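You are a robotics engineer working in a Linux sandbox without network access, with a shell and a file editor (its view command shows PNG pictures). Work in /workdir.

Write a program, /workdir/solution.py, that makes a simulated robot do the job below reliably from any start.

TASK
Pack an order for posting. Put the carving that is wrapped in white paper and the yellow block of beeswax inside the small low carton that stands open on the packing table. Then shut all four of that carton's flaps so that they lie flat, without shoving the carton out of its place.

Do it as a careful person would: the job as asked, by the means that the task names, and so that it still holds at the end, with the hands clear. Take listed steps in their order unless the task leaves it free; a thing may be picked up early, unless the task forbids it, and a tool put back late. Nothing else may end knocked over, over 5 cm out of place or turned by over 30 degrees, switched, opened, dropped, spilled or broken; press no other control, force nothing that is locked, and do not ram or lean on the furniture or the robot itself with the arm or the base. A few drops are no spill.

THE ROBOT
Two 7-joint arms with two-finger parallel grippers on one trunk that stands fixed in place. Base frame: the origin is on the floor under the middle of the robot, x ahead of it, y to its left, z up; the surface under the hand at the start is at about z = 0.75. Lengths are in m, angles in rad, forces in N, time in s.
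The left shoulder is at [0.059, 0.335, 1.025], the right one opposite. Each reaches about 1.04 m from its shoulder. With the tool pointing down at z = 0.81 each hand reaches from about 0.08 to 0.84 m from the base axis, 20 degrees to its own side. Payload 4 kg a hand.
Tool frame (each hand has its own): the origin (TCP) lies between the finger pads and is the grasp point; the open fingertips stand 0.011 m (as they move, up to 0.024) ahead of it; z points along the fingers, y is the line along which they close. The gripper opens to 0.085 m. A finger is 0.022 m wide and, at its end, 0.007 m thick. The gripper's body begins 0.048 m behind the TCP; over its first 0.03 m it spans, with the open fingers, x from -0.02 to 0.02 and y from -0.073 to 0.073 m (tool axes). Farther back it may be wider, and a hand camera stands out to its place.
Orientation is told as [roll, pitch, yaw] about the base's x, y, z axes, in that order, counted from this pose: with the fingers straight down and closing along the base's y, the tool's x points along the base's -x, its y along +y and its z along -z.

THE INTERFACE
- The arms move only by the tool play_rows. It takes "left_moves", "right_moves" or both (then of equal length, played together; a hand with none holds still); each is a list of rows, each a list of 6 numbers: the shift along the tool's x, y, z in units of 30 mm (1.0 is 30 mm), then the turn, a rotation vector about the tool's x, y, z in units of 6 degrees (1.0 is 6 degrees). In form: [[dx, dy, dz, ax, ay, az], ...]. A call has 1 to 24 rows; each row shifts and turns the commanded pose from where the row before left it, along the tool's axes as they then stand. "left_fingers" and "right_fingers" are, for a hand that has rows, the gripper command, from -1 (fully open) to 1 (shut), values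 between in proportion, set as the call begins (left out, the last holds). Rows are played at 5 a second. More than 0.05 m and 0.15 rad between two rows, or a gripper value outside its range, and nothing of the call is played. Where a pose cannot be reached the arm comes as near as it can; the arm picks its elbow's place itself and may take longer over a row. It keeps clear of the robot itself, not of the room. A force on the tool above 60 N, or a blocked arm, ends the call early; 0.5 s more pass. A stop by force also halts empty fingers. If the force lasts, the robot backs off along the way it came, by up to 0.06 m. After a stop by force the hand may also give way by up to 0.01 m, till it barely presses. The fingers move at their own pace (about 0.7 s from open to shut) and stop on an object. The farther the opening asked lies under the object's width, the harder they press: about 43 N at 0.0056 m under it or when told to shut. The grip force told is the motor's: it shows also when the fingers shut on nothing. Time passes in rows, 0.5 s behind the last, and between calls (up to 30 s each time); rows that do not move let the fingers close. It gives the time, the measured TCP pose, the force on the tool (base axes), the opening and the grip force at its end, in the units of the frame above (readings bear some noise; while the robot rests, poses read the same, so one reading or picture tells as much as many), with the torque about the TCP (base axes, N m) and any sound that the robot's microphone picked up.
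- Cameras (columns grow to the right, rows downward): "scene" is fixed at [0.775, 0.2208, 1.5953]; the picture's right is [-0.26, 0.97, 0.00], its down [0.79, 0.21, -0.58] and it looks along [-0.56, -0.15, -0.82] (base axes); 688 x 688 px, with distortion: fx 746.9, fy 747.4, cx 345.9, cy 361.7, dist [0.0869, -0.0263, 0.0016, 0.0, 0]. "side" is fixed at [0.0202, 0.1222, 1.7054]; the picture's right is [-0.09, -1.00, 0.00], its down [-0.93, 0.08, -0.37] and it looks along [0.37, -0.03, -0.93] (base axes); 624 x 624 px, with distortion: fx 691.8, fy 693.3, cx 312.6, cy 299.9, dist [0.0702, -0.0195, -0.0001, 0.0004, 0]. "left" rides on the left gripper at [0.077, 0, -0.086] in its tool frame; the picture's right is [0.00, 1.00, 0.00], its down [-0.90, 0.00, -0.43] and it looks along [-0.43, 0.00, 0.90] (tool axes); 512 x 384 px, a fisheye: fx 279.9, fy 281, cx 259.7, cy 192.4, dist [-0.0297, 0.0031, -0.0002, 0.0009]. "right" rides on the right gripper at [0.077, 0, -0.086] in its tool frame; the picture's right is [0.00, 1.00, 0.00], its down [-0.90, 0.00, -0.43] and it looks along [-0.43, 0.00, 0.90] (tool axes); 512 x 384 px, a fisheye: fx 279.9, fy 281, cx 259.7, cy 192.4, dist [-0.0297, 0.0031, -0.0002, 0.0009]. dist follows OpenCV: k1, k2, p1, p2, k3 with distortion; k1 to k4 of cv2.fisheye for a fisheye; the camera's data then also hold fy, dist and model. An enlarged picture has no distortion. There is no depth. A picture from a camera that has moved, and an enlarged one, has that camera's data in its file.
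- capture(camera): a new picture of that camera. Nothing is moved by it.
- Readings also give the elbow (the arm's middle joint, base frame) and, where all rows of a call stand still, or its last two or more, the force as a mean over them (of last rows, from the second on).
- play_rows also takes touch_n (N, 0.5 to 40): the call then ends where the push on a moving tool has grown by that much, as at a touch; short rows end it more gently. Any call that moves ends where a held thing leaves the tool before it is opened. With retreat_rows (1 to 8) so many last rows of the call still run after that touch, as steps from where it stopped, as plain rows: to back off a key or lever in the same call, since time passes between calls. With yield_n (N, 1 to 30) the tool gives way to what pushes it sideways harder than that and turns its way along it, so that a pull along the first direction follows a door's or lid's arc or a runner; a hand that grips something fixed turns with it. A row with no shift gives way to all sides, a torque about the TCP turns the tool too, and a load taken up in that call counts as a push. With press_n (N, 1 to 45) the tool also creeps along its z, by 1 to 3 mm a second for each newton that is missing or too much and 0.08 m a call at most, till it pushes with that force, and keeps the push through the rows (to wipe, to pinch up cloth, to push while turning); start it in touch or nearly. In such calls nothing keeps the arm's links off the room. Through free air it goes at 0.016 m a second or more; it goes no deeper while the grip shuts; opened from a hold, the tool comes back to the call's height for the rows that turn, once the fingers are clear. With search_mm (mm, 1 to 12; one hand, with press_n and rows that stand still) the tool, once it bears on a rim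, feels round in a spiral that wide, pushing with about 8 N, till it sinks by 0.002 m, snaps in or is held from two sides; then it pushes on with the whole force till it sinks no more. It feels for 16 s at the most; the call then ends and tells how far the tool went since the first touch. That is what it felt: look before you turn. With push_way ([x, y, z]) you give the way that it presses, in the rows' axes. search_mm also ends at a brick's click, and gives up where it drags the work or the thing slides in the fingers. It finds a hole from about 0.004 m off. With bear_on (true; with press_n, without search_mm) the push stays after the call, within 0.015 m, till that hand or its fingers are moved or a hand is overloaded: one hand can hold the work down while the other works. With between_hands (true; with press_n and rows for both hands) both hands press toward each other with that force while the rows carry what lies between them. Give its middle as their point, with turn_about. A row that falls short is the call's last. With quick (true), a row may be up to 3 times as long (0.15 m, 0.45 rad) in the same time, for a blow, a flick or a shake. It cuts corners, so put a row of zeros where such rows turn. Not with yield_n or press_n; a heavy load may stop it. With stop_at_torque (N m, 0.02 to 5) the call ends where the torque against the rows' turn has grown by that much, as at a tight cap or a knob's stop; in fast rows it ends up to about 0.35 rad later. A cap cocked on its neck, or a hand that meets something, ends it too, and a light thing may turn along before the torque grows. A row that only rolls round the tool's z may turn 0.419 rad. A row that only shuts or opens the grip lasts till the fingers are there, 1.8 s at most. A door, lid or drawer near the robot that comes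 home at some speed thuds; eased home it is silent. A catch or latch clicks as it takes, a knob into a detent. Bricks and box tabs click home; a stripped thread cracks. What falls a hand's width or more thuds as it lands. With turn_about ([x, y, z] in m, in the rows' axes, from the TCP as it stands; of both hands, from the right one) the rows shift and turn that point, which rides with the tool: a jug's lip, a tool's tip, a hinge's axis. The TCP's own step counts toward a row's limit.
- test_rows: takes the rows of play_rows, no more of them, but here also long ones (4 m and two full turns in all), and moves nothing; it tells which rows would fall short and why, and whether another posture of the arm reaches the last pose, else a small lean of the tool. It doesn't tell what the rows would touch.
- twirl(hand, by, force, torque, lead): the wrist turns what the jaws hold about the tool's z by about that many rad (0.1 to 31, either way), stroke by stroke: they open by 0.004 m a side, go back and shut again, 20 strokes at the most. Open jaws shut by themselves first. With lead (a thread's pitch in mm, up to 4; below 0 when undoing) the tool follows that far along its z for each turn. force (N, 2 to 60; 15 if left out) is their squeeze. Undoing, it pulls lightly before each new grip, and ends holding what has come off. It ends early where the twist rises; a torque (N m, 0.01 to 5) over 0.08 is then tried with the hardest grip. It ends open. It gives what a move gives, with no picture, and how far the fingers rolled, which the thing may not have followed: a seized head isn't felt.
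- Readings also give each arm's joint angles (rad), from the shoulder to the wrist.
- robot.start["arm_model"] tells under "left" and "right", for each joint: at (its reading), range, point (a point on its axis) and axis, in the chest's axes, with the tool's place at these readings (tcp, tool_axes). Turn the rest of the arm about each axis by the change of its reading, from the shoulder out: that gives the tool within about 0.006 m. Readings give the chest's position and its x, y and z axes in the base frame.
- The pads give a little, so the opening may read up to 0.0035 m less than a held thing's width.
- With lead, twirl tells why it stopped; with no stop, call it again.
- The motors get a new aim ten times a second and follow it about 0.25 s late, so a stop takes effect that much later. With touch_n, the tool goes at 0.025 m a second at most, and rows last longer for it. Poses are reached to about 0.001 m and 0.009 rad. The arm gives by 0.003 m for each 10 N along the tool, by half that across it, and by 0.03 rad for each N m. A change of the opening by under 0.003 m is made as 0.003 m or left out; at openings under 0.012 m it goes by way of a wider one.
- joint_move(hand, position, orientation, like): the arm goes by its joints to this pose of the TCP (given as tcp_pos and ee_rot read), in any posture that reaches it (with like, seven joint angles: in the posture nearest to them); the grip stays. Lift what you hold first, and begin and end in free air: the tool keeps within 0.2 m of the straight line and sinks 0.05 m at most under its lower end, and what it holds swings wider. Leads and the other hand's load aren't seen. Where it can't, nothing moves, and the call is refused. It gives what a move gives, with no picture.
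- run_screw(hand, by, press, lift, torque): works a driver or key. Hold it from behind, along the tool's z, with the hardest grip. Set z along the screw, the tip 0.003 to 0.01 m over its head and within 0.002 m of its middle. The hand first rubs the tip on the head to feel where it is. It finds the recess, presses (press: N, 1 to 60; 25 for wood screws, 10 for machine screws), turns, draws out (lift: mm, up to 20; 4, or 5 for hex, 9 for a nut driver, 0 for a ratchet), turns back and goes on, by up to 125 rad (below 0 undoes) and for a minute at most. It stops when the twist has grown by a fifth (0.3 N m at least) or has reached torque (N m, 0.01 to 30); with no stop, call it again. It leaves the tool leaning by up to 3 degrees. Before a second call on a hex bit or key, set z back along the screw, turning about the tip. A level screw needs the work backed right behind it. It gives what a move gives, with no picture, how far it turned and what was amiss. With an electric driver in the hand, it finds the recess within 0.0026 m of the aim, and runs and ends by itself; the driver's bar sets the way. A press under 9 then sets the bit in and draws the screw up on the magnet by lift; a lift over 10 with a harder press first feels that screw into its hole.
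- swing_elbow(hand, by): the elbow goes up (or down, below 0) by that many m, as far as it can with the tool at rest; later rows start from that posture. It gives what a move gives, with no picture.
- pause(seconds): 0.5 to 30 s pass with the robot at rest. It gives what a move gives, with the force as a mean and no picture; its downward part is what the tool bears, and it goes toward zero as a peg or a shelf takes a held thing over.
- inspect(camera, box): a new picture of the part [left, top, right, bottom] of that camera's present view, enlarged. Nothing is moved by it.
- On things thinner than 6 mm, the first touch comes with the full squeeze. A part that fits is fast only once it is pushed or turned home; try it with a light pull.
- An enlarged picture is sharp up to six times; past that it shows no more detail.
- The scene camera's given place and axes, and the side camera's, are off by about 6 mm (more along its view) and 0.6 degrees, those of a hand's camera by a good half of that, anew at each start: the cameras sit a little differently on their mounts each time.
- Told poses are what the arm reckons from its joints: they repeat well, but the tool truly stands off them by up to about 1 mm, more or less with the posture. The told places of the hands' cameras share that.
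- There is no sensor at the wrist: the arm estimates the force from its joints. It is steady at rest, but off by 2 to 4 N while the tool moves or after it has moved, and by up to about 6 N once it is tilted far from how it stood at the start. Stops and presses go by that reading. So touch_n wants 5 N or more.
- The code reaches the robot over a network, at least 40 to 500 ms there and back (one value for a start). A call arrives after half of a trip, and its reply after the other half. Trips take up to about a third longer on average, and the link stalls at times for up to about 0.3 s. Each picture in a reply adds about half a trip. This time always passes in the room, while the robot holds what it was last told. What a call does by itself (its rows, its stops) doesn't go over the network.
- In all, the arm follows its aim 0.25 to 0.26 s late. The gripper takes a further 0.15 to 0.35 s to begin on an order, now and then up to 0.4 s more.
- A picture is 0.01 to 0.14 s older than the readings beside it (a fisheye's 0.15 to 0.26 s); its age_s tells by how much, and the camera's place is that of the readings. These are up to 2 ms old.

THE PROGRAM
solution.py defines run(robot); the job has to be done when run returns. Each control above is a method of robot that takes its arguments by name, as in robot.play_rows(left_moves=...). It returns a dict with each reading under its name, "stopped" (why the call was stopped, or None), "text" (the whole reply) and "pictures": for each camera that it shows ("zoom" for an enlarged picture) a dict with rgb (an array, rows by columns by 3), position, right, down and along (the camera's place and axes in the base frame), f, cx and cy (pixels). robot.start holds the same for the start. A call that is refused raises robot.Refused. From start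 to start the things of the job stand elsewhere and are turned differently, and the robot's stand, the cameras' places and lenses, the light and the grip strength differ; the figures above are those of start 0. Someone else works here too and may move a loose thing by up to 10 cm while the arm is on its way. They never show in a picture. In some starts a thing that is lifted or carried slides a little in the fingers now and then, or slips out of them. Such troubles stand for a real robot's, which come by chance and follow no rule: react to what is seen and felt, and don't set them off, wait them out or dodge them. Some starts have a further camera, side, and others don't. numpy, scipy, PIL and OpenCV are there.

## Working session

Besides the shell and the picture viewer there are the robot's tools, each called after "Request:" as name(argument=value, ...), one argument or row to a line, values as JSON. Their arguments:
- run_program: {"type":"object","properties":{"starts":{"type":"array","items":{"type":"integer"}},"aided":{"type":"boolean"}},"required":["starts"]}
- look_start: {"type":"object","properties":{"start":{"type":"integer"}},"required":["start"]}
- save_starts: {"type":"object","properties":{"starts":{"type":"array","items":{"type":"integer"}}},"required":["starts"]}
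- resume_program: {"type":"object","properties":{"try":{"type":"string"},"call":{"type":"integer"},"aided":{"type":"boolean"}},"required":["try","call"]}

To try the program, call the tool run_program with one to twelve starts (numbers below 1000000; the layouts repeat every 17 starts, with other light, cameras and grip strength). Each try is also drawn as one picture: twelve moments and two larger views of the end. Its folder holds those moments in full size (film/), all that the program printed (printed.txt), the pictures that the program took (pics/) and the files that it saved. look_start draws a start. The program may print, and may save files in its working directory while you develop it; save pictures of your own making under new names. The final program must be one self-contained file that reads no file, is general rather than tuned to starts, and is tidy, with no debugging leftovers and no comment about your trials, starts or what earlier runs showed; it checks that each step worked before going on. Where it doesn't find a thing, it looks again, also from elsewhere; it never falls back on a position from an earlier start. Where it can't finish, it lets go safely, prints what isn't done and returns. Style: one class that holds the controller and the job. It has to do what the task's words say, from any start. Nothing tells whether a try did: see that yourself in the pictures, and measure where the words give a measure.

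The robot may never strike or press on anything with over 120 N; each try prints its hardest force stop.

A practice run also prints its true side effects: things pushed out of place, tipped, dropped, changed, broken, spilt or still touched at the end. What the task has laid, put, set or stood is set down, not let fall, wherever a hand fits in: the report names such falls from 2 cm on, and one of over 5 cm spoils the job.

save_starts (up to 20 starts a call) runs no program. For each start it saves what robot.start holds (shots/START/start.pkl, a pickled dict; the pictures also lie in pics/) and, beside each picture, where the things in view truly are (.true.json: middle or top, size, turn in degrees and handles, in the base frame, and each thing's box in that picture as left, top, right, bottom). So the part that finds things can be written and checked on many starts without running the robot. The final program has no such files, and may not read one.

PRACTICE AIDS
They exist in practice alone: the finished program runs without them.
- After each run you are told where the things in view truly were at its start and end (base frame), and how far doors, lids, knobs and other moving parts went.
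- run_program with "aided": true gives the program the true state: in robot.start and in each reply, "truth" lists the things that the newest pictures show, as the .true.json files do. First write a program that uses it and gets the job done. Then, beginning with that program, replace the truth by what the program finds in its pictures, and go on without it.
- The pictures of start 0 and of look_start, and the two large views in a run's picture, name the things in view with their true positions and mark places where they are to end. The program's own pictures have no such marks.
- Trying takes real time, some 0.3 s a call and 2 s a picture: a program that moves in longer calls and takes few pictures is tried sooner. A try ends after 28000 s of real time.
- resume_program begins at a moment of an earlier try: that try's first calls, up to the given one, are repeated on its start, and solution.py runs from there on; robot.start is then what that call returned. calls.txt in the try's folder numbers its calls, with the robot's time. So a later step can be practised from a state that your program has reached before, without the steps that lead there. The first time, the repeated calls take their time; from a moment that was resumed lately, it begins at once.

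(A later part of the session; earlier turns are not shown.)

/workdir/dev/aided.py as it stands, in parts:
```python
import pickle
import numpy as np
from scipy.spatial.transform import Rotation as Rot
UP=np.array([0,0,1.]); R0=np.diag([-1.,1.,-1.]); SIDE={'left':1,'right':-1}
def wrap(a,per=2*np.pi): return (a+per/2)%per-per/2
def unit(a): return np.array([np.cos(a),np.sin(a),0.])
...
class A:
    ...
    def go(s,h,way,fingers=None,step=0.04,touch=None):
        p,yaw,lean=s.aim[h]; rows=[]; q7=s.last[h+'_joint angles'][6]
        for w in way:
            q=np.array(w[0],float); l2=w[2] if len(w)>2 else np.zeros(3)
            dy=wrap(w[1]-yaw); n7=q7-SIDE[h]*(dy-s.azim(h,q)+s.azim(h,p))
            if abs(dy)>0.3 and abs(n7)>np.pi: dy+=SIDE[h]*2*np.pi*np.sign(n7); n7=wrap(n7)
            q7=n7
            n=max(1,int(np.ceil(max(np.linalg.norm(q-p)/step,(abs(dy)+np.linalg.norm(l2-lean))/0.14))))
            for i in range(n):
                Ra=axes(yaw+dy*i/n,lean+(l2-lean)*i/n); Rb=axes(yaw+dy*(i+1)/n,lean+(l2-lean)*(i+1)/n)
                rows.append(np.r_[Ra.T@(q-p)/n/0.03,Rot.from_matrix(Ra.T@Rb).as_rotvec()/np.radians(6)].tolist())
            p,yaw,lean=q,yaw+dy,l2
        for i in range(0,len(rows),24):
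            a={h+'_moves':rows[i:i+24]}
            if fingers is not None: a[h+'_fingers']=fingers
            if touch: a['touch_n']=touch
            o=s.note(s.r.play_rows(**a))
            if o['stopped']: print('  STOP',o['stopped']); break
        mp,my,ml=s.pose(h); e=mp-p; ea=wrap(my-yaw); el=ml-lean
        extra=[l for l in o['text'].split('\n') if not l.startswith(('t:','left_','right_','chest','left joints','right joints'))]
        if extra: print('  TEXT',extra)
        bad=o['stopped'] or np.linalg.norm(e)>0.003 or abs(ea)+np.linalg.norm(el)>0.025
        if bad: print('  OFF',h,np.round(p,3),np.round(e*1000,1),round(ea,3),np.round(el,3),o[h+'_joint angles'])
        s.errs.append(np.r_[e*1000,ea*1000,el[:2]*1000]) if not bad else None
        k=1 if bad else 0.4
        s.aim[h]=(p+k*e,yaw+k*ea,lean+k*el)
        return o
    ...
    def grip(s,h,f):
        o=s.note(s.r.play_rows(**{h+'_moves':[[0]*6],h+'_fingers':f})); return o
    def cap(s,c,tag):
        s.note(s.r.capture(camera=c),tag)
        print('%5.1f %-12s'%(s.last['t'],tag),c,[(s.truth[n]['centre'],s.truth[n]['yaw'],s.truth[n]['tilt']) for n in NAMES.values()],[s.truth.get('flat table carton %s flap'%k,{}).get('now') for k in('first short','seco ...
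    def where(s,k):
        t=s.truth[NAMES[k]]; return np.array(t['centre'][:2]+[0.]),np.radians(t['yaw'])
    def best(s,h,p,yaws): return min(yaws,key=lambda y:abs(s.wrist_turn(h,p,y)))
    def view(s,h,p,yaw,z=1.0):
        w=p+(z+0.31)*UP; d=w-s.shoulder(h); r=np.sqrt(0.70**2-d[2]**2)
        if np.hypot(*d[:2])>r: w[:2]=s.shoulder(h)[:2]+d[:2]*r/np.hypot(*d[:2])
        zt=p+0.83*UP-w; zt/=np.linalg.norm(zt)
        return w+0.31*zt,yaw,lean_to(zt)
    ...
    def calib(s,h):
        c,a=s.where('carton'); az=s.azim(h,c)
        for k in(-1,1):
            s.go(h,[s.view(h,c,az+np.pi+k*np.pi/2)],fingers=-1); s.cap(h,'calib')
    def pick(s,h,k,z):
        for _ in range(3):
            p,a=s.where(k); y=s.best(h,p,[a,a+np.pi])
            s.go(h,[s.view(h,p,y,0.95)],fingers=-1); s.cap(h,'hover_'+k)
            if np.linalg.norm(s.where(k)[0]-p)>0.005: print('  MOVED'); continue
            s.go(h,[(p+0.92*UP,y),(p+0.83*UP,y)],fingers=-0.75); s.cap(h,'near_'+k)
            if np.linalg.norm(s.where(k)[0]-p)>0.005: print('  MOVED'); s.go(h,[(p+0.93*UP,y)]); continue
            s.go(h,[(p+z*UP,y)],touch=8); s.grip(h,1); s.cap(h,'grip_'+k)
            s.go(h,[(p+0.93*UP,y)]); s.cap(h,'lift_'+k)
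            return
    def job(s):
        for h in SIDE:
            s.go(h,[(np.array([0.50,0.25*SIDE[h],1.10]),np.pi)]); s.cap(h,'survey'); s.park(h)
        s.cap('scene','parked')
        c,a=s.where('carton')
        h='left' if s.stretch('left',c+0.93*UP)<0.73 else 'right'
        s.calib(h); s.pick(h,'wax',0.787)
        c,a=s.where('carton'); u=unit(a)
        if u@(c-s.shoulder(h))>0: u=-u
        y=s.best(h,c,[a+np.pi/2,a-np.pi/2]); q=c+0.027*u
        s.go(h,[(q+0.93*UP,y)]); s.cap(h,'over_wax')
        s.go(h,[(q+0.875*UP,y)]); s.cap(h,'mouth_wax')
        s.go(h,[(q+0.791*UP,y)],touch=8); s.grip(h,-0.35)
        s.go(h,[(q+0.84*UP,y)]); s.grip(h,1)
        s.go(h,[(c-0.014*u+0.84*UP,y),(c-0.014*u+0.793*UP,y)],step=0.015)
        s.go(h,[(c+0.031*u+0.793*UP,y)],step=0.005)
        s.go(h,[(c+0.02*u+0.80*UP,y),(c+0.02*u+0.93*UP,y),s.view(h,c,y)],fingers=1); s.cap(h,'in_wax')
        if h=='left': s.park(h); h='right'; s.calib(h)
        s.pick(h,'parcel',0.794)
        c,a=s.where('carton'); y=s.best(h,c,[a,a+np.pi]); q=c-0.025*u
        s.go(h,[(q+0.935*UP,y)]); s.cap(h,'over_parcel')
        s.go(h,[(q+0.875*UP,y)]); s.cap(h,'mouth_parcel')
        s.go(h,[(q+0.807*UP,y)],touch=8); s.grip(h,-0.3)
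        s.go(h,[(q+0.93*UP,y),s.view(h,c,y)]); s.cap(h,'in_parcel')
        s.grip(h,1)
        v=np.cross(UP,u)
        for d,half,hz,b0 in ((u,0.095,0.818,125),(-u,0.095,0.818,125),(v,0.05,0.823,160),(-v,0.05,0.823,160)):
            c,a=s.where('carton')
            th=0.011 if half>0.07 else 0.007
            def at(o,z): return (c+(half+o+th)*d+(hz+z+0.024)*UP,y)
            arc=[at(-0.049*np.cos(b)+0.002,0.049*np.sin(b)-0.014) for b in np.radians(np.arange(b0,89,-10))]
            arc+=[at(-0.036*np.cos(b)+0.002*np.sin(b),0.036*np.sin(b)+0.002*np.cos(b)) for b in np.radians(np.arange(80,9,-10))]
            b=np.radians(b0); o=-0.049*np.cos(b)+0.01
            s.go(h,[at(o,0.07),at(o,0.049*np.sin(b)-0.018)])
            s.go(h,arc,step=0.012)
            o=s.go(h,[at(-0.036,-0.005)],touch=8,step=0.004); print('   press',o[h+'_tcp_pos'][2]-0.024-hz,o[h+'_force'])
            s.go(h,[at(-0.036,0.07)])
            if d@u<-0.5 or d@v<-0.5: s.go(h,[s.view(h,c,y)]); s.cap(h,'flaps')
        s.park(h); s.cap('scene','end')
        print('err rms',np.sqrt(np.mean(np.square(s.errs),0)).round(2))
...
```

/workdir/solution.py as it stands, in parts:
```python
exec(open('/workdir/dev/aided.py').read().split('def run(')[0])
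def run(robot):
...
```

```bash
cd /workdir; python3 - <<'E'
s=open('dev/aided.py').read()
s=s.replace("import pickle\n","import pickle\n_out=open('notes.txt','w')\ndef print(*a): _out.write(' '.join(map(str,a))+'\\n'); _out.flush()\n",1)
a=s.index("    def pick("); b=s.index("    def job(")
s=s[:a]+'''    def pick(s,h,k,z,q,yaws):
        for _ in range(7):
            p,a=s.where(k); y=s.best(h,p,[a,a+np.pi])
            s.go(h,[s.view(h,p,y,0.95)],fingers=-1); s.cap(h,'hover_'+k)
            if np.linalg.norm(s.where(k)[0]-p)>0.005: print('  MOVED'); continue
            s.go(h,[(p+0.92*UP,y),(p+0.83*UP,y)],fingers=-0.75); s.cap(h,'near_'+k)
            if np.linalg.norm(s.where(k)[0]-p)>0.005: print('  MOVED'); s.go(h,[(p+0.93*UP,y)]); continue
            s.go(h,[(p+z*UP,y)],touch=10); s.cap(h,'around_'+k); s.grip(h,1); s.cap(h,'grip_'+k)
            s.go(h,[(p+0.925*UP,y)]); s.cap(h,'lift_'+k)
            if s.last[h+'_width']<0.045: print('  LOST'); continue
            y=s.best(h,q,yaws)
            s.go(h,[(q+0.925*UP,y)]); s.cap(h,'over_'+k)
            if s.last[h+'_width']<0.045: print('  LOST'); continue
            s.go(h,[(q+0.875*UP,y)]); s.cap(h,'mouth_'+k)
            return y
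'''+s[b:]
s=s.replace("s.calib(h); s.pick(h,'wax',0.787)","s.calib(h)")
s=s.replace("""        y=s.best(h,c,[a+np.pi/2,a-np.pi/2]); q=c+0.027*u
        s.go(h,[(q+0.93*UP,y)]); s.cap(h,'over_wax')
        s.go(h,[(q+0.875*UP,y)]); s.cap(h,'mouth_wax')
        s.go(h,[(q+0.791*UP,y)],touch=8); s.grip(h,-0.35)
""","""        q=c+0.027*u; y=s.pick(h,'wax',0.779,q,[a+np.pi/2,a-np.pi/2])
        s.go(h,[(q+0.783*UP,y)],touch=10); s.cap(h,'low_wax'); s.grip(h,-0.35)
""")
s=s.replace("""        s.pick(h,'parcel',0.794)
        c,a=s.where('carton'); y=s.best(h,c,[a,a+np.pi]); q=c-0.025*u
        s.go(h,[(q+0.935*UP,y)]); s.cap(h,'over_parcel')
        s.go(h,[(q+0.875*UP,y)]); s.cap(h,'mouth_parcel')
        s.go(h,[(q+0.807*UP,y)],touch=8); s.grip(h,-0.3)
""","""        c,a=s.where('carton'); q=c-0.025*u; y=s.pick(h,'parcel',0.786,q,[a,a+np.pi])
        s.go(h,[(q+0.803*UP,y)],touch=10); s.cap(h,'low_parcel'); s.grip(h,-0.3)
""")
s=s.replace("(v,0.05,0.823,160),(-v,0.05,0.823,160)","(v,0.05,0.823,170),(-v,0.05,0.823,170)")
s=s.replace("if extra: print('  TEXT',extra)","if extra and not o['stopped']: print('  TEXT',extra)").replace("print('  STOP',o['stopped'])","print('  STOP',o['stopped'][:70])")
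s=s.replace("if d@u<-0.5 or d@v<-0.5: s.go(h,[s.view(h,c,y)]); s.cap(h,'flaps')","s.go(h,[s.view(h,c,y)]); s.cap(h,'flaps')")
open('dev/aided.py','w').write(s)
E
cp dev/aided.py solution.py
```

```text
(no output)
```

Request:
run_program(
  starts=[1,12,13,15],
  aided=true,
)

```text
start 1: the program ran to its end; ended at 166 s after 85 calls; force stops 0; side effects: none; picture: runs/007_start1/film.png
truly, at the start (base frame, m): carving wrapped in paper middle [0.57, -0.169, 0.766], turned 82.0 degrees; flat table carton top [0.427, 0.085, 0.753], turned -13.0 degrees; beeswax block middle [0.434, 0.475, 0.762], turned -44.0 degrees; flat table carton first short flap middle [0.326, 0.108, 0.841], turned to 110.0 degrees (shut 0.0, open 110.0); flat table carton second short flap middle [0.528, 0.062, 0.841], turned to 110.0 degrees (shut 0.0, open 110.0); flat table carton front long flap middle [0.414, 0.028, 0.846], turned to 110.0 degrees (shut 0.0, open 110.0); flat table carton back long flap middle [0.44, 0.142, 0.846], turned to 110.0 degrees (shut 0.0, open 110.0); tall table carton back long flap middle [0.663, 0.391, 0.899], turned to -0.0 degrees (shut 0.0, open 110.0); tall table carton first short flap middle [0.67, 0.337, 0.894], turned to -0.0 degrees (shut 0.0, open 110.0); tall table carton front long flap middle [0.719, 0.361, 0.899], turned to -0.0 degrees (shut 0.0, open 110.0); tall table carton second short flap middle [0.712, 0.415, 0.894], turned to -0.0 degrees (shut 0.0, open 110.0); tall table carton middle [0.691, 0.376, 0.821], turned 61.0 degrees; dark red pen middle [0.677, 0.163, 0.757], turned 78.0 degrees; flat table carton middle [0.427, 0.085, 0.783], turned -13.0 degrees; pale pink wrapping sheet middle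 [0.754, -0.411, 0.764], its own corners [[0.819, -0.535, 0.764], [0.845, -0.307, 0.776], [0.688, -0.288, 0.781], [0.663, -0.515, 0.75]], 100% lying open; pale pink wrapping sheet middle [0.732, -0.38, 0.755], its own corners [[0.853, -0.449, 0.751], [0.843, -0.293, 0.763], [0.612, -0.311, 0.758], [0.622, -0.465, 0.756]], 100% lying open
truly, at the end (base frame, m): carving wrapped in paper middle [0.45, 0.079, 0.77], turned -13.0 degrees; flat table carton top [0.426, 0.085, 0.753], turned -13.0 degrees; beeswax block middle [0.361, 0.101, 0.766], turned -103.0 degrees; flat table carton first short flap middle [0.357, 0.101, 0.818], turned to -0.0 degrees (shut 0.0, open 110.0); flat table carton second short flap middle [0.496, 0.07, 0.818], turned to -0.0 degrees (shut 0.0, open 110.0); flat table carton front long flap middle [0.421, 0.06, 0.823], turned to -0.0 degrees (shut 0.0, open 110.0); flat table carton back long flap middle [0.432, 0.111, 0.823], turned to -0.0 degrees (shut 0.0, open 110.0); tall table carton back long flap middle [0.663, 0.391, 0.899], turned to -0.0 degrees (shut 0.0, open 110.0); tall table carton first short flap middle [0.67, 0.337, 0.894], turned to -0.0 degrees (shut 0.0, open 110.0); tall table carton second short flap middle [0.712, 0.415, 0.894], turned to -0.0 degrees (shut 0.0, open 110.0); tall table carton front long flap middle [0.719, 0.361, 0.899], turned to -0.0 degrees (shut 0.0, open 110.0); tall table carton middle [0.691, 0.376, 0.821], turned 61.0 degrees
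truly, parts that move: flat table carton first short flap turns from 0 (shut) to 110 (open) degrees: 110 at the start, -0 to 110 on the way, -0 at the end; flat table carton second short flap turns from 0 (shut) to 110 (open) degrees: 110 at the start, -0 to 110.1 on the way, -0 at the end; flat table carton front long flap turns from 0 (shut) to 110 (open) degrees: 110 at the start, -0 to 153.1 on the way, -0 at the end; flat table carton back long flap turns from 0 (shut) to 110 (open) degrees: 110 at the start, -0 to 152.5 on the way, -0 at the end; tall table carton back long flap turns from 0 (shut) to 110 (open) degrees: -0 at the start, -0 to -0 on the way, -0 at the end; tall table carton first short flap turns from 0 (shut) to 110 (open) degrees: -0 at the start, -0 to -0 on the way, -0 at the end; tall table carton front long flap turns from 0 (shut) to 110 (open) degrees: -0 at the start, -0 to -0 on the way, -0 at the end; tall table carton second short flap turns from 0 (shut) to 110 (open) degrees: -0 at the start, -0 to -0 on the way, -0 at the end

start 12: the program ran to its end; ended at 143 s after 80 calls; force stops 0; side effects: none; picture: runs/007_start12/film.png
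truly, at the start (base frame, m): carving wrapped in paper middle [0.404, -0.303, 0.766], turned 22.0 degrees; flat table carton top [0.575, -0.206, 0.753], turned -75.0 degrees; beeswax block middle [0.373, 0.266, 0.762], turned -165.0 degrees; flat table carton first short flap middle [0.549, -0.106, 0.841], turned to 110.0 degrees (shut 0.0, open 110.0); flat table carton second short flap middle [0.601, -0.306, 0.841], turned to 110.0 degrees (shut 0.0, open 110.0); flat table carton front long flap middle [0.519, -0.22, 0.846], turned to 110.0 degrees (shut 0.0, open 110.0); flat table carton back long flap middle [0.631, -0.191, 0.846], turned to 110.0 degrees (shut 0.0, open 110.0); flat table carton middle [0.575, -0.206, 0.783], turned -75.0 degrees; pale pink wrapping sheet middle [0.782, -0.43, 0.755], its own corners [[0.903, -0.498, 0.751], [0.893, -0.342, 0.763], [0.663, -0.361, 0.758], [0.673, -0.515, 0.756]], 100% lying open; pale pink wrapping sheet middle [0.804, -0.46, 0.764], its own corners [[0.869, -0.585, 0.764], [0.895, -0.356, 0.776], [0.738, -0.338, 0.781], [0.713, -0.565, 0.75]], 100% lying open; pale pink wrapping sheet middle [0.866, -0.462, 0.753], its own corners [[0.938, -0.581, 0.75], [0.946, -0.351, 0.767], [0.793, -0.343, 0.75], [0.784, -0.574, 0.75]], 100% lying open
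truly, at the end (base frame, m): carving wrapped in paper middle [0.582, -0.23, 0.77], turned -75.0 degrees; flat table carton top [0.576, -0.205, 0.753], turned -75.0 degrees; beeswax block middle [0.557, -0.141, 0.766], turned -165.0 degrees; flat table carton first short flap middle [0.558, -0.137, 0.818], turned to -0.0 degrees (shut 0.0, open 110.0); flat table carton second short flap middle [0.594, -0.274, 0.818], turned to -0.0 degrees (shut 0.0, open 110.0); flat table carton front long flap middle [0.551, -0.212, 0.823], turned to -0.0 degrees (shut 0.0, open 110.0); flat table carton back long flap middle [0.601, -0.199, 0.823], turned to -0.0 degrees (shut 0.0, open 110.0); tall table carton back long flap middle [0.713, 0.342, 0.899], turned to -0.0 degrees (shut 0.0, open 110.0); tall table carton first short flap middle [0.72, 0.287, 0.894], turned to -0.0 degrees (shut 0.0, open 110.0)
truly, parts that move: flat table carton first short flap turns from 0 (shut) to 110 (open) degrees: 110 at the start, -0 to 110 on the way, -0 at the end; flat table carton second short flap turns from 0 (shut) to 110 (open) degrees: 110 at the start, -0 to 110.1 on the way, -0 at the end; flat table carton front long flap turns from 0 (shut) to 110 (open) degrees: 110 at the start, -0 to 152.1 on the way, -0 at the end; flat table carton back long flap turns from 0 (shut) to 110 (open) degrees: 110 at the start, -0 to 149 on the way, -0 at the end; tall table carton first short flap turns from 0 (shut) to 110 (open) degrees: -0 at the start, -0 to -0 on the way, -0 at the end; tall table carton front long flap turns from 0 (shut) to 110 (open) degrees: -0 at the start, -0 to -0 on the way, -0 at the end; tall table carton back long flap turns from 0 (shut) to 110 (open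) degrees: -0 at the start, -0 to -0 on the way, -0 at the end; tall table carton second short flap turns from 0 (shut) to 110 (open) degrees: -0 at the start, -0 to -0 on the way, -0 at the end

start 13: the program ran to its end; ended at 161 s after 85 calls; force stops 0; side effects: none; picture: runs/007_start13/film.png
truly, at the start (base frame, m): carving wrapped in paper middle [0.534, -0.461, 0.766], turned -124.0 degrees; flat table carton top [0.554, -0.144, 0.753], turned 90.0 degrees; beeswax block middle [0.591, 0.366, 0.762], turned -61.0 degrees; flat table carton first short flap middle [0.554, -0.247, 0.841], turned to 110.0 degrees (shut 0.0, open 110.0); flat table carton second short flap middle [0.554, -0.041, 0.841], turned to 110.0 degrees (shut 0.0, open 110.0); flat table carton front long flap middle [0.612, -0.144, 0.846], turned to 110.0 degrees (shut 0.0, open 110.0); flat table carton back long flap middle [0.496, -0.144, 0.846], turned to 110.0 degrees (shut 0.0, open 110.0); flat table carton middle [0.554, -0.144, 0.783], turned 90.0 degrees; tall table carton first short flap middle [0.72, 0.287, 0.894], turned to -0.0 degrees (shut 0.0, open 110.0); tall table carton back long flap middle [0.713, 0.342, 0.899], turned to -0.0 degrees (shut 0.0, open 110.0); tall table carton front long flap middle [0.769, 0.311, 0.899], turned to -0.0 degrees (shut 0.0, open 110.0); dark red pen middle [0.727, 0.113, 0.757], turned 78.0 degrees; tall table carton second short flap middle [0.762, 0.366, 0.894], turned to -0.0 degrees (shut 0.0, open 110.0); tall table carton middle [0.741, 0.326, 0.821], turned 62.0 degrees
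truly, at the end (base frame, m): carving wrapped in paper middle [0.553, -0.166, 0.77], turned -90.0 degrees; flat table carton top [0.554, -0.143, 0.753], turned 90.0 degrees; beeswax block middle [0.556, -0.076, 0.766], turned -1.0 degrees; flat table carton first short flap middle [0.554, -0.214, 0.818], turned to -0.0 degrees (shut 0.0, open 110.0); flat table carton second short flap middle [0.554, -0.072, 0.818], turned to -0.0 degrees (shut 0.0, open 110.0); flat table carton front long flap middle [0.58, -0.143, 0.823], turned to -0.0 degrees (shut 0.0, open 110.0); flat table carton back long flap middle [0.528, -0.143, 0.823], turned to -0.0 degrees (shut 0.0, open 110.0); tall table carton back long flap middle [0.713, 0.342, 0.899], turned to -0.0 degrees (shut 0.0, open 110.0); tall table carton first short flap middle [0.72, 0.287, 0.894], turned to -0.0 degrees (shut 0.0, open 110.0)
truly, parts that move: flat table carton first short flap turns from 0 (shut) to 110 (open) degrees: 110 at the start, -0 to 110.1 on the way, -0 at the end; flat table carton second short flap turns from 0 (shut) to 110 (open) degrees: 110 at the start, -0 to 110 on the way, -0 at the end; flat table carton front long flap turns from 0 (shut) to 110 (open) degrees: 110 at the start, -0 to 150.7 on the way, -0 at the end; flat table carton back long flap turns from 0 (shut) to 110 (open) degrees: 110 at the start, -0 to 154.1 on the way, -0 at the end; tall table carton first short flap turns from 0 (shut) to 110 (open) degrees: -0 at the start, -0 to -0 on the way, -0 at the end; tall table carton back long flap turns from 0 (shut) to 110 (open) degrees: -0 at the start, -0 to -0 on the way, -0 at the end; tall table carton front long flap turns from 0 (shut) to 110 (open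) degrees: -0 at the start, -0 to -0 on the way, -0 at the end; tall table carton second short flap turns from 0 (shut) to 110 (open) degrees: -0 at the start, -0 to -0 on the way, -0 at the end

start 15: the program ran to its end; ended at 141 s after 96 calls; force stops 0; side effects: none; picture: runs/007_start15/film.png
truly, at the start (base frame, m): carving wrapped in paper middle [0.389, -0.315, 0.766], turned -161.0 degrees; flat table carton top [0.331, -0.122, 0.753], turned 95.0 degrees; beeswax block middle [0.359, 0.081, 0.762], turned 11.0 degrees; flat table carton first short flap middle [0.34, -0.225, 0.841], turned to 110.0 degrees (shut 0.0, open 110.0); flat table carton second short flap middle [0.322, -0.019, 0.841], turned to 110.0 degrees (shut 0.0, open 110.0); flat table carton front long flap middle [0.389, -0.117, 0.846], turned to 110.0 degrees (shut 0.0, open 110.0); flat table carton back long flap middle [0.273, -0.127, 0.846], turned to 110.0 degrees (shut 0.0, open 110.0); tall table carton first short flap middle [0.67, 0.237, 0.894], turned to -0.0 degrees (shut 0.0, open 110.0); dark red pen middle [0.677, 0.063, 0.757], turned 78.0 degrees; tall table carton front long flap middle [0.719, 0.261, 0.899], turned to -0.0 degrees (shut 0.0, open 110.0); tall table carton back long flap middle [0.663, 0.292, 0.899], turned to -0.0 degrees (shut 0.0, open 110.0); flat table carton middle [0.331, -0.122, 0.783], turned 95.0 degrees; tall table carton second short flap middle [0.712, 0.316, 0.894], turned to -0.0 degrees (shut 0.0, open 110.0); tall table carton middle [0.691, 0.276, 0.821], turned 62.0 degrees; white wrapping sheet middle [0.797, -0.119, 0.751], its own corners [[0.867, -0.358, 0.751], [0.986, 0.045, 0.751], [0.727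, 0.121, 0.752], [0.608, -0.282, 0.75]], 100% lying open; white wrapping sheet middle [0.806, -0.128, 0.751], its own corners [[0.886, -0.364, 0.751], [0.988, 0.044, 0.751], [0.726, 0.109, 0.751], [0.624, -0.299, 0.75]], 100% lying open
truly, at the end (base frame, m): carving wrapped in paper middle [0.333, -0.145, 0.77], turned -85.0 degrees; flat table carton top [0.332, -0.121, 0.753], turned 95.0 degrees; beeswax block middle [0.326, -0.054, 0.766], turned 5.0 degrees; flat table carton first short flap middle [0.338, -0.192, 0.818], turned to -0.0 degrees (shut 0.0, open 110.0); flat table carton second short flap middle [0.323, -0.018, 0.841], turned to 110.1 degrees (shut 0.0, open 110.0); flat table carton front long flap middle [0.358, -0.119, 0.823], turned to -0.0 degrees (shut 0.0, open 110.0); flat table carton back long flap middle [0.306, -0.123, 0.823], turned to -0.0 degrees (shut 0.0, open 110.0); tall table carton back long flap middle [0.663, 0.292, 0.899], turned to -0.0 degrees (shut 0.0, open 110.0); tall table carton first short flap middle [0.67, 0.237, 0.894], turned to -0.0 degrees (shut 0.0, open 110.0)
truly, parts that move: flat table carton first short flap turns from 0 (shut) to 110 (open) degrees: 110 at the start, -0 to 110 on the way, -0 at the end; flat table carton second short flap turns from 0 (shut) to 110 (open) degrees: 110 at the start, 110 to 110.1 on the way, 110.1 at the end; flat table carton front long flap turns from 0 (shut) to 110 (open) degrees: 110 at the start, -0 to 150.8 on the way, -0 at the end; flat table carton back long flap turns from 0 (shut) to 110 (open) degrees: 110 at the start, -0 to 149.6 on the way, -0 at the end; tall table carton first short flap turns from 0 (shut) to 110 (open) degrees: -0 at the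 start, -0 to -0 on the way, -0 at the end; tall table carton front long flap turns from 0 (shut) to 110 (open) degrees: -0 at the start, -0 to -0 on the way, -0 at the end; tall table carton back long flap turns from 0 (shut) to 110 (open) degrees: -0 at the start, -0 to -0 on the way, -0 at the end; tall table carton second short flap turns from 0 (shut) to 110 (open) degrees: -0 at the start, -0 to -0 on the way, -0 at the end
```

```bash
cd /workdir; grep -v -E "^ +[0-9.]+ (survey|calib|parked)" runs/007_start15/notes.txt | sed -E 's/\[\(\[.*\)\] \[/[/' | cut -c1-200 | head -70; for r in 1 12 13; do echo == $r; grep -E "low_|LOST|MOVED|TEXT" runs/007_start$r/notes.txt | cut -c1-260; done
```

```text
 27.9 hover_wax    left [110.0, 110.0, 110.0, 110.0] ([0.3592, 0.0819, 0.9509], 0.0851, -0.73)
 30.1 near_wax     left [110.0, 110.0, 110.0, 110.0] ([0.359, 0.0811, 0.8298], 0.0745, -0.597)
 32.8 around_wax   left [110.0, 110.0, 110.0, 110.0] ([0.3581, 0.0817, 0.7785], 0.0745, -0.543)
 34.8 grip_wax     left [110.0, 110.0, 110.0, 110.0] ([0.358, 0.0816, 0.7789], 0.0502, -0.548)
 36.4 lift_wax     left [110.0, 110.0, 110.0, 110.0] ([0.3592, 0.081, 0.9258], 0.0502, -0.712)
 38.9 over_wax     left [110.0, 110.0, 110.0, 110.0] ([0.3283, -0.0944, 0.9244], 0.0502, -0.916)
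 40.7 mouth_wax    left [110.0, 110.0, 110.0, 110.0] ([0.3282, -0.0953, 0.8747], 0.0502, -0.901)
 45.0 low_wax      left [110.0, 110.0, 110.0, 110.0] ([0.3284, -0.0953, 0.7833], 0.0502, -0.86)
 55.5 in_wax       left [110.0, 110.0, 110.0, 110.0] ([0.3313, -0.1214, 1.0004], 0.0, -0.969)
 71.3 hover_parcel right [110.0, 110.0, 110.0, 110.0] ([0.3881, -0.3155, 0.949], 0.0851, -0.632)
 73.0 near_parcel  right [110.0, 110.0, 110.0, 110.0] ([0.3883, -0.3155, 0.8292], 0.0741, -0.841)
 75.4 around_parcel right [110.0, 110.0, 110.0, 110.0] ([0.3886, -0.3145, 0.7857], 0.0745, -0.941)
 77.4 grip_parcel  right [110.0, 110.0, 110.0, 110.0] ([0.3886, -0.3146, 0.786], 0.0502, -0.942)
  STOP stopped in row 4 (right hand): the held thing left the tool; the comma
  OFF right [ 0.389 -0.315  0.925] [ 0.1 -0.2  0.2] 0.002 [ 0.002 -0.007  0.   ] [2.14, -0.771, 1.511, 2.089, 0.831, 1.241, -0.653]
 79.0 lift_parcel  right [110.0, 110.0, 110.0, 110.0] ([0.3891, -0.3152, 0.9252], 0.038, -0.653)
  LOST
 80.5 hover_parcel right [110.0, 110.0, 110.0, 110.0] ([0.3831, -0.2986, 0.9501], 0.0851, -0.611)
 82.0 near_parcel  right [109.1, 110.0, 110.0, 110.0] ([0.3832, -0.2986, 0.83], 0.0745, -0.822)
 84.4 around_parcel right [108.9, 110.0, 110.0, 110.0] ([0.3829, -0.2989, 0.7859], 0.0745, -0.929)
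 86.4 grip_parcel  right [108.9, 110.0, 110.0, 110.0] ([0.3828, -0.299, 0.7861], 0.0502, -0.929)
 87.9 lift_parcel  right [108.9, 110.0, 110.0, 110.0] ([0.3818, -0.2988, 0.925], 0.0502, -0.641)
 90.5 over_parcel  right [108.9, 110.0, 110.0, 110.0] ([0.3336, -0.1463, 0.9246], 0.0502, -0.002)
 91.7 mouth_parcel right [108.9, 110.0, 110.0, 110.0] ([0.3334, -0.1457, 0.8749], 0.0502, -0.08)
 95.4 low_parcel   right [108.9, 110.0, 139.6, 142.1] ([0.3332, -0.1457, 0.8036], 0.0502, -0.201)
 98.5 in_parcel    right [108.9, 110.0, 150.7, 149.6] ([0.3313, -0.1209, 1.0004], 0.0555, 0.07)
  TEXT ['right hand out of reach, approached as far as the arm can: row 4 (row 4: joint 1 at its end (1 is at the shoulder); short by 0.034 m and 0.0 rad)']
  OFF right [0.318 0.023 0.864] [  6.7 -57.   83.5] -0.005 [ 0.004  0.001 -0.   ] [3.063, -0.836, 1.58, 1.847, 0.855, 1.379, -0.042]
  TEXT ['right hand out of reach, approached as far as the arm can: row 1 (row 1: joint 1 at its end (1 is at the shoulder); short by 0.011 m and 0.0 rad)']
  OFF right [ 0.325 -0.05   0.85 ] [ 0.9 16.3 96.5] -0.005 [ 0.004  0.001 -0.   ] [3.063, -0.826, 1.595, 1.847, 0.846, 1.363, -0.03]
  OFF right [ 0.325 -0.051  0.837] [ 2.3  8.3 60.1] -0.007 [ 0.013 -0.001  0.   ] [3.061, -0.97, 1.573, 1.953, 1.009, 1.346, -0.159]
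   press 0.05510000000000004 [0.1, 0.0, 0.9]
108.7 flaps        right [108.9, 110.0, 150.7, 149.6] ([0.331, -0.1206, 0.9997], 0.0, 0.03)
  STOP stopped in row 4 (right hand): the force on the tool changed by as muc
  OFF right [ 0.337 -0.191  0.837] [ 0.4 -1.4  7.1] 0.004 [-0.     0.003  0.   ] [2.66, -1.124, 1.471, 2.26, 1.157, 1.363, -0.096]
   press 0.0020999999999999908 [-0.7, 0.1, 0.7]
117.6 flaps        right [-0.0, 110.0, 150.7, 149.6] ([0.3304, -0.1203, 0.9996], 0.0, 0.0)
  STOP stopped in row 4 (right hand): the force on the tool changed by as muc
  OFF right [ 0.31  -0.123  0.842] [-0.6  0.2  6.7] 0.002 [ 0.002  0.    -0.   ] [2.887, -0.991, 1.592, 2.215, 1.098, 1.22, -0.208]
   press 0.0017000000000000348 [-0.9, 0.7, 1.0]
127.8 flaps        right [-0.0, 110.1, 150.8, -0.0] ([0.3306, -0.1211, 0.9999], 0.0, 0.044)
  STOP stopped in row 4 (right hand): the force on the tool changed by as muc
  OFF right [ 0.353 -0.119  0.842] [1.1 0.3 6.7] 0.004 [-0.003 -0.002  0.   ] [2.868, -1.049, 1.606, 2.1, 1.127, 1.293, -0.093]
   press 0.0017000000000000348 [-0.7, -0.8, 1.8]
137.5 flaps        right [-0.0, 110.1, -0.0, -0.0] ([0.3321, -0.1214, 0.9999], 0.0, 0.049)
141.2 end          scene [-0.0, 110.1, -0.0, -0.0] 
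err rms [0.58 0.44 0.49 3.34 2.69 3.1 ]
== 1
 56.3 low_wax      left [([0.402, 0.092, 0.766], -103.0, 0), ([0.57, -0.169, 0.766], 82.0, 0), ([0.427, 0.085, 0.783], -13.0, 0)] [110.0, 110.0, 110.0, 110.0] ([0.4008, 0.0911, 0.7829], 0.0499, 0.775)
108.0 low_parcel   right [([0.361, 0.101, 0.766], -103.0, 0), ([0.45, 0.079, 0.782], -14.0, 0), ([0.426, 0.085, 0.783], -13.0, 0)] [110.0, 110.0, 152.8, 145.7] ([0.4501, 0.0795, 0.8029], 0.0499, -1.234)
== 12
 52.6 low_wax      right [([0.567, -0.18, 0.766], -165.0, 0), ([0.404, -0.303, 0.766], 22.0, 0), ([0.575, -0.206, 0.783], -75.0, 0)] [110.0, 110.0, 110.0, 110.0] ([0.5676, -0.1794, 0.7835], 0.05, 0.024)
 87.7 low_parcel   right [([0.557, -0.141, 0.766], -165.0, 0), ([0.581, -0.231, 0.782], -75.0, 0), ([0.575, -0.205, 0.783], -75.0, 0)] [110.0, 110.0, 148.7, 144.1] ([0.5807, -0.2291, 0.803], 0.05, -1.225)
== 13
 54.4 low_wax      left [([0.554, -0.116, 0.767], 1.0, 0), ([0.534, -0.461, 0.766], -124.0, 0), ([0.554, -0.144, 0.783], 90.0, 0)] [110.0, 110.0, 110.0, 110.0] ([0.5545, -0.1165, 0.7831], 0.0499, -0.731)
104.2 low_parcel   right [([0.555, -0.076, 0.766], -1.0, 0), ([0.553, -0.167, 0.782], -90.0, 0), ([0.554, -0.143, 0.783], 90.0, 0)] [110.0, 110.0, 141.8, 151.7] ([0.5534, -0.1685, 0.8033], 0.0499, 0.698)
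```

```bash
cd /workdir; cat > dev/vis.py <<'E'
import cv2
import numpy as np
from scipy.spatial.transform import Rotation
UP = np.array([0.0, 0.0, 1.0])
G=dict(half_l=0.095,half_w=0.05,wall=0.004,rim=0.066,flap=0.048,card=0.004,short_w=0.045,long_w=0.094)
def turn(v): return Rotation.from_rotvec(v).as_matrix()
def unit(a): return np.array([np.cos(a), np.sin(a), 0.0])
def project(view, pts, mount=np.zeros(6)):
    ax=np.array([view['right'],view['down'],view['along']])
    c=(pts-view['position'])@ax.T@turn(mount[3:]).T+mount[:3]
    xy=c[...,:2]/np.maximum(c[...,2:],1e-3)
    r=np.maximum(np.linalg.norm(xy,axis=-1,keepdims=True),1e-9)
    k=view.get('dist',np.zeros(5))
    if view.get('model')=='fisheye':
        t=np.arctan(r); xy=xy*t*np.polyval([k[3],k[2],k[1],k[0],1],t*t)/r
    else:
        r=np.minimum(r,1); xy=xy*np.polyval([k[4],k[1],k[0],1],r*r)+2*xy*(xy@[k[3],k[2]])[...,None]+r*r*[k[3],k[2]]
    return xy*[view['f'],view.get('fy',view['f'])]+[view['cx'],view['cy']]
def carton_boxes(fl,G=G):
    B=[]
    for i,b in enumerate(fl):
        o=unit([0,np.pi,-np.pi/2,np.pi/2][i]); t=np.cross(UP,o)
        half,w,z=(G['half_l'],G['short_w'],0.068) if i<2 else (G['half_w'],G['long_w'],0.073)
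        d=-np.cos(b)*o+np.sin(b)*UP
        B.append((half*o+z*UP+d*G['flap']/2,np.array([d,t,np.cross(d,t)]).T,np.array([G['flap']/2,w,G['card']/2])))
    for i in range(4):
        o=unit([0,np.pi,-np.pi/2,np.pi/2][i]); t=np.cross(UP,o)
        half,w=(G['half_l'],G['half_w']) if i<2 else (G['half_w'],G['half_l'])
        B.append(((half-G['wall']/2)*o+G['rim']/2*UP,np.array([UP,t,np.cross(UP,t)]).T,np.array([G['rim']/2,w,G['wall']/2])))
    return B
def box_edges(b):
    c,R,h=b; E=[]
    for k in range(3):
        i,j=(k+1)%3,(k+2)%3
        for si in(-1,1):
            for sj in(-1,1):
                m=c+si*h[i]*R[:,i]+sj*h[j]*R[:,j]; E.append((m-h[k]*R[:,k],m+h[k]*R[:,k],si*R[:,i],sj*R[:,j]))
    return E
def draw(view,boxes,R,p,scale=3,mount=np.zeros(6),im=None,col=(0,255,0),gamma=1.0):
    if im is None: im=cv2.resize(((view['rgb'][:,:,::-1]/255.)**gamma*255).astype(np.uint8),None,fx=scale,fy=scale,interpolation=cv2.INTER_CUBIC)
    for b in boxes:
        for a,e,n1,n2 in box_edges(b):
            eye=R.T@(view['position']-p)-a
            if eye@n1<0 and eye@n2<0: continue
            P=np.linspace(a,e,int(np.linalg.norm(a-e)/0.004)+2)@R.T+p
            for q in (project(view,P,mount)+0.5)*scale-0.5: cv2.circle(im,(int(q[0]*16),int(q[1]*16)),10,col,-1,cv2.LINE_AA,4)
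    return im
E
cat > dev/ov.py <<'E'
import sys,pickle; sys.path.insert(0,'dev')
from vis import *
L=pickle.load(open('runs/007_start12/log.pkl','rb'))
print([(i,e['tag']) for i,e in enumerate(L)])
ims=[]
for e in [x for x in L if x['tag'] in('calib','in_wax','in_parcel')][:4]:
    t=e['truth']['flat table carton']; p=np.array(t['centre'][:2]+[0.75]); R=turn(np.radians(t['yaw'])*UP)
    fl=np.radians([e['truth']['flat table carton %s flap'%k]['now'] for k in('second short','first short','front long','back long')])
    ims.append(draw(e['pic'],carton_boxes(fl),R,p,gamma=0.6)[0:950,300:1260])
cv2.imwrite('dev/t.png',np.vstack([np.hstack(ims[:2]),np.hstack(ims[2:])]))
E
python3 dev/ov.py
```

```text
[(0, 'start'), (1, 'start'), (2, 'start'), (3, 'start'), (4, 'survey'), (5, 'survey'), (6, 'parked'), (7, 'calib'), (8, 'calib'), (9, 'hover_wax'), (10, 'near_wax'), (11, 'around_wax'), (12, 'grip_wax'), (13, 'lift_wax'), (14, 'over_wax'), (15, 'mouth_wax'), (16, 'low_wax'), (17, 'in_wax'), (18, 'hover_parcel'), (19, 'near_parcel'), (20, 'around_parcel'), (21, 'grip_parcel'), (22, 'lift_parcel'), (23, 'over_parcel'), (24, 'mouth_parcel'), (25, 'low_parcel'), (26, 'in_parcel'), (27, 'flaps'), (28, 'flaps'), (29, 'flaps'), (30, 'flaps'), (31, 'end')]
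```

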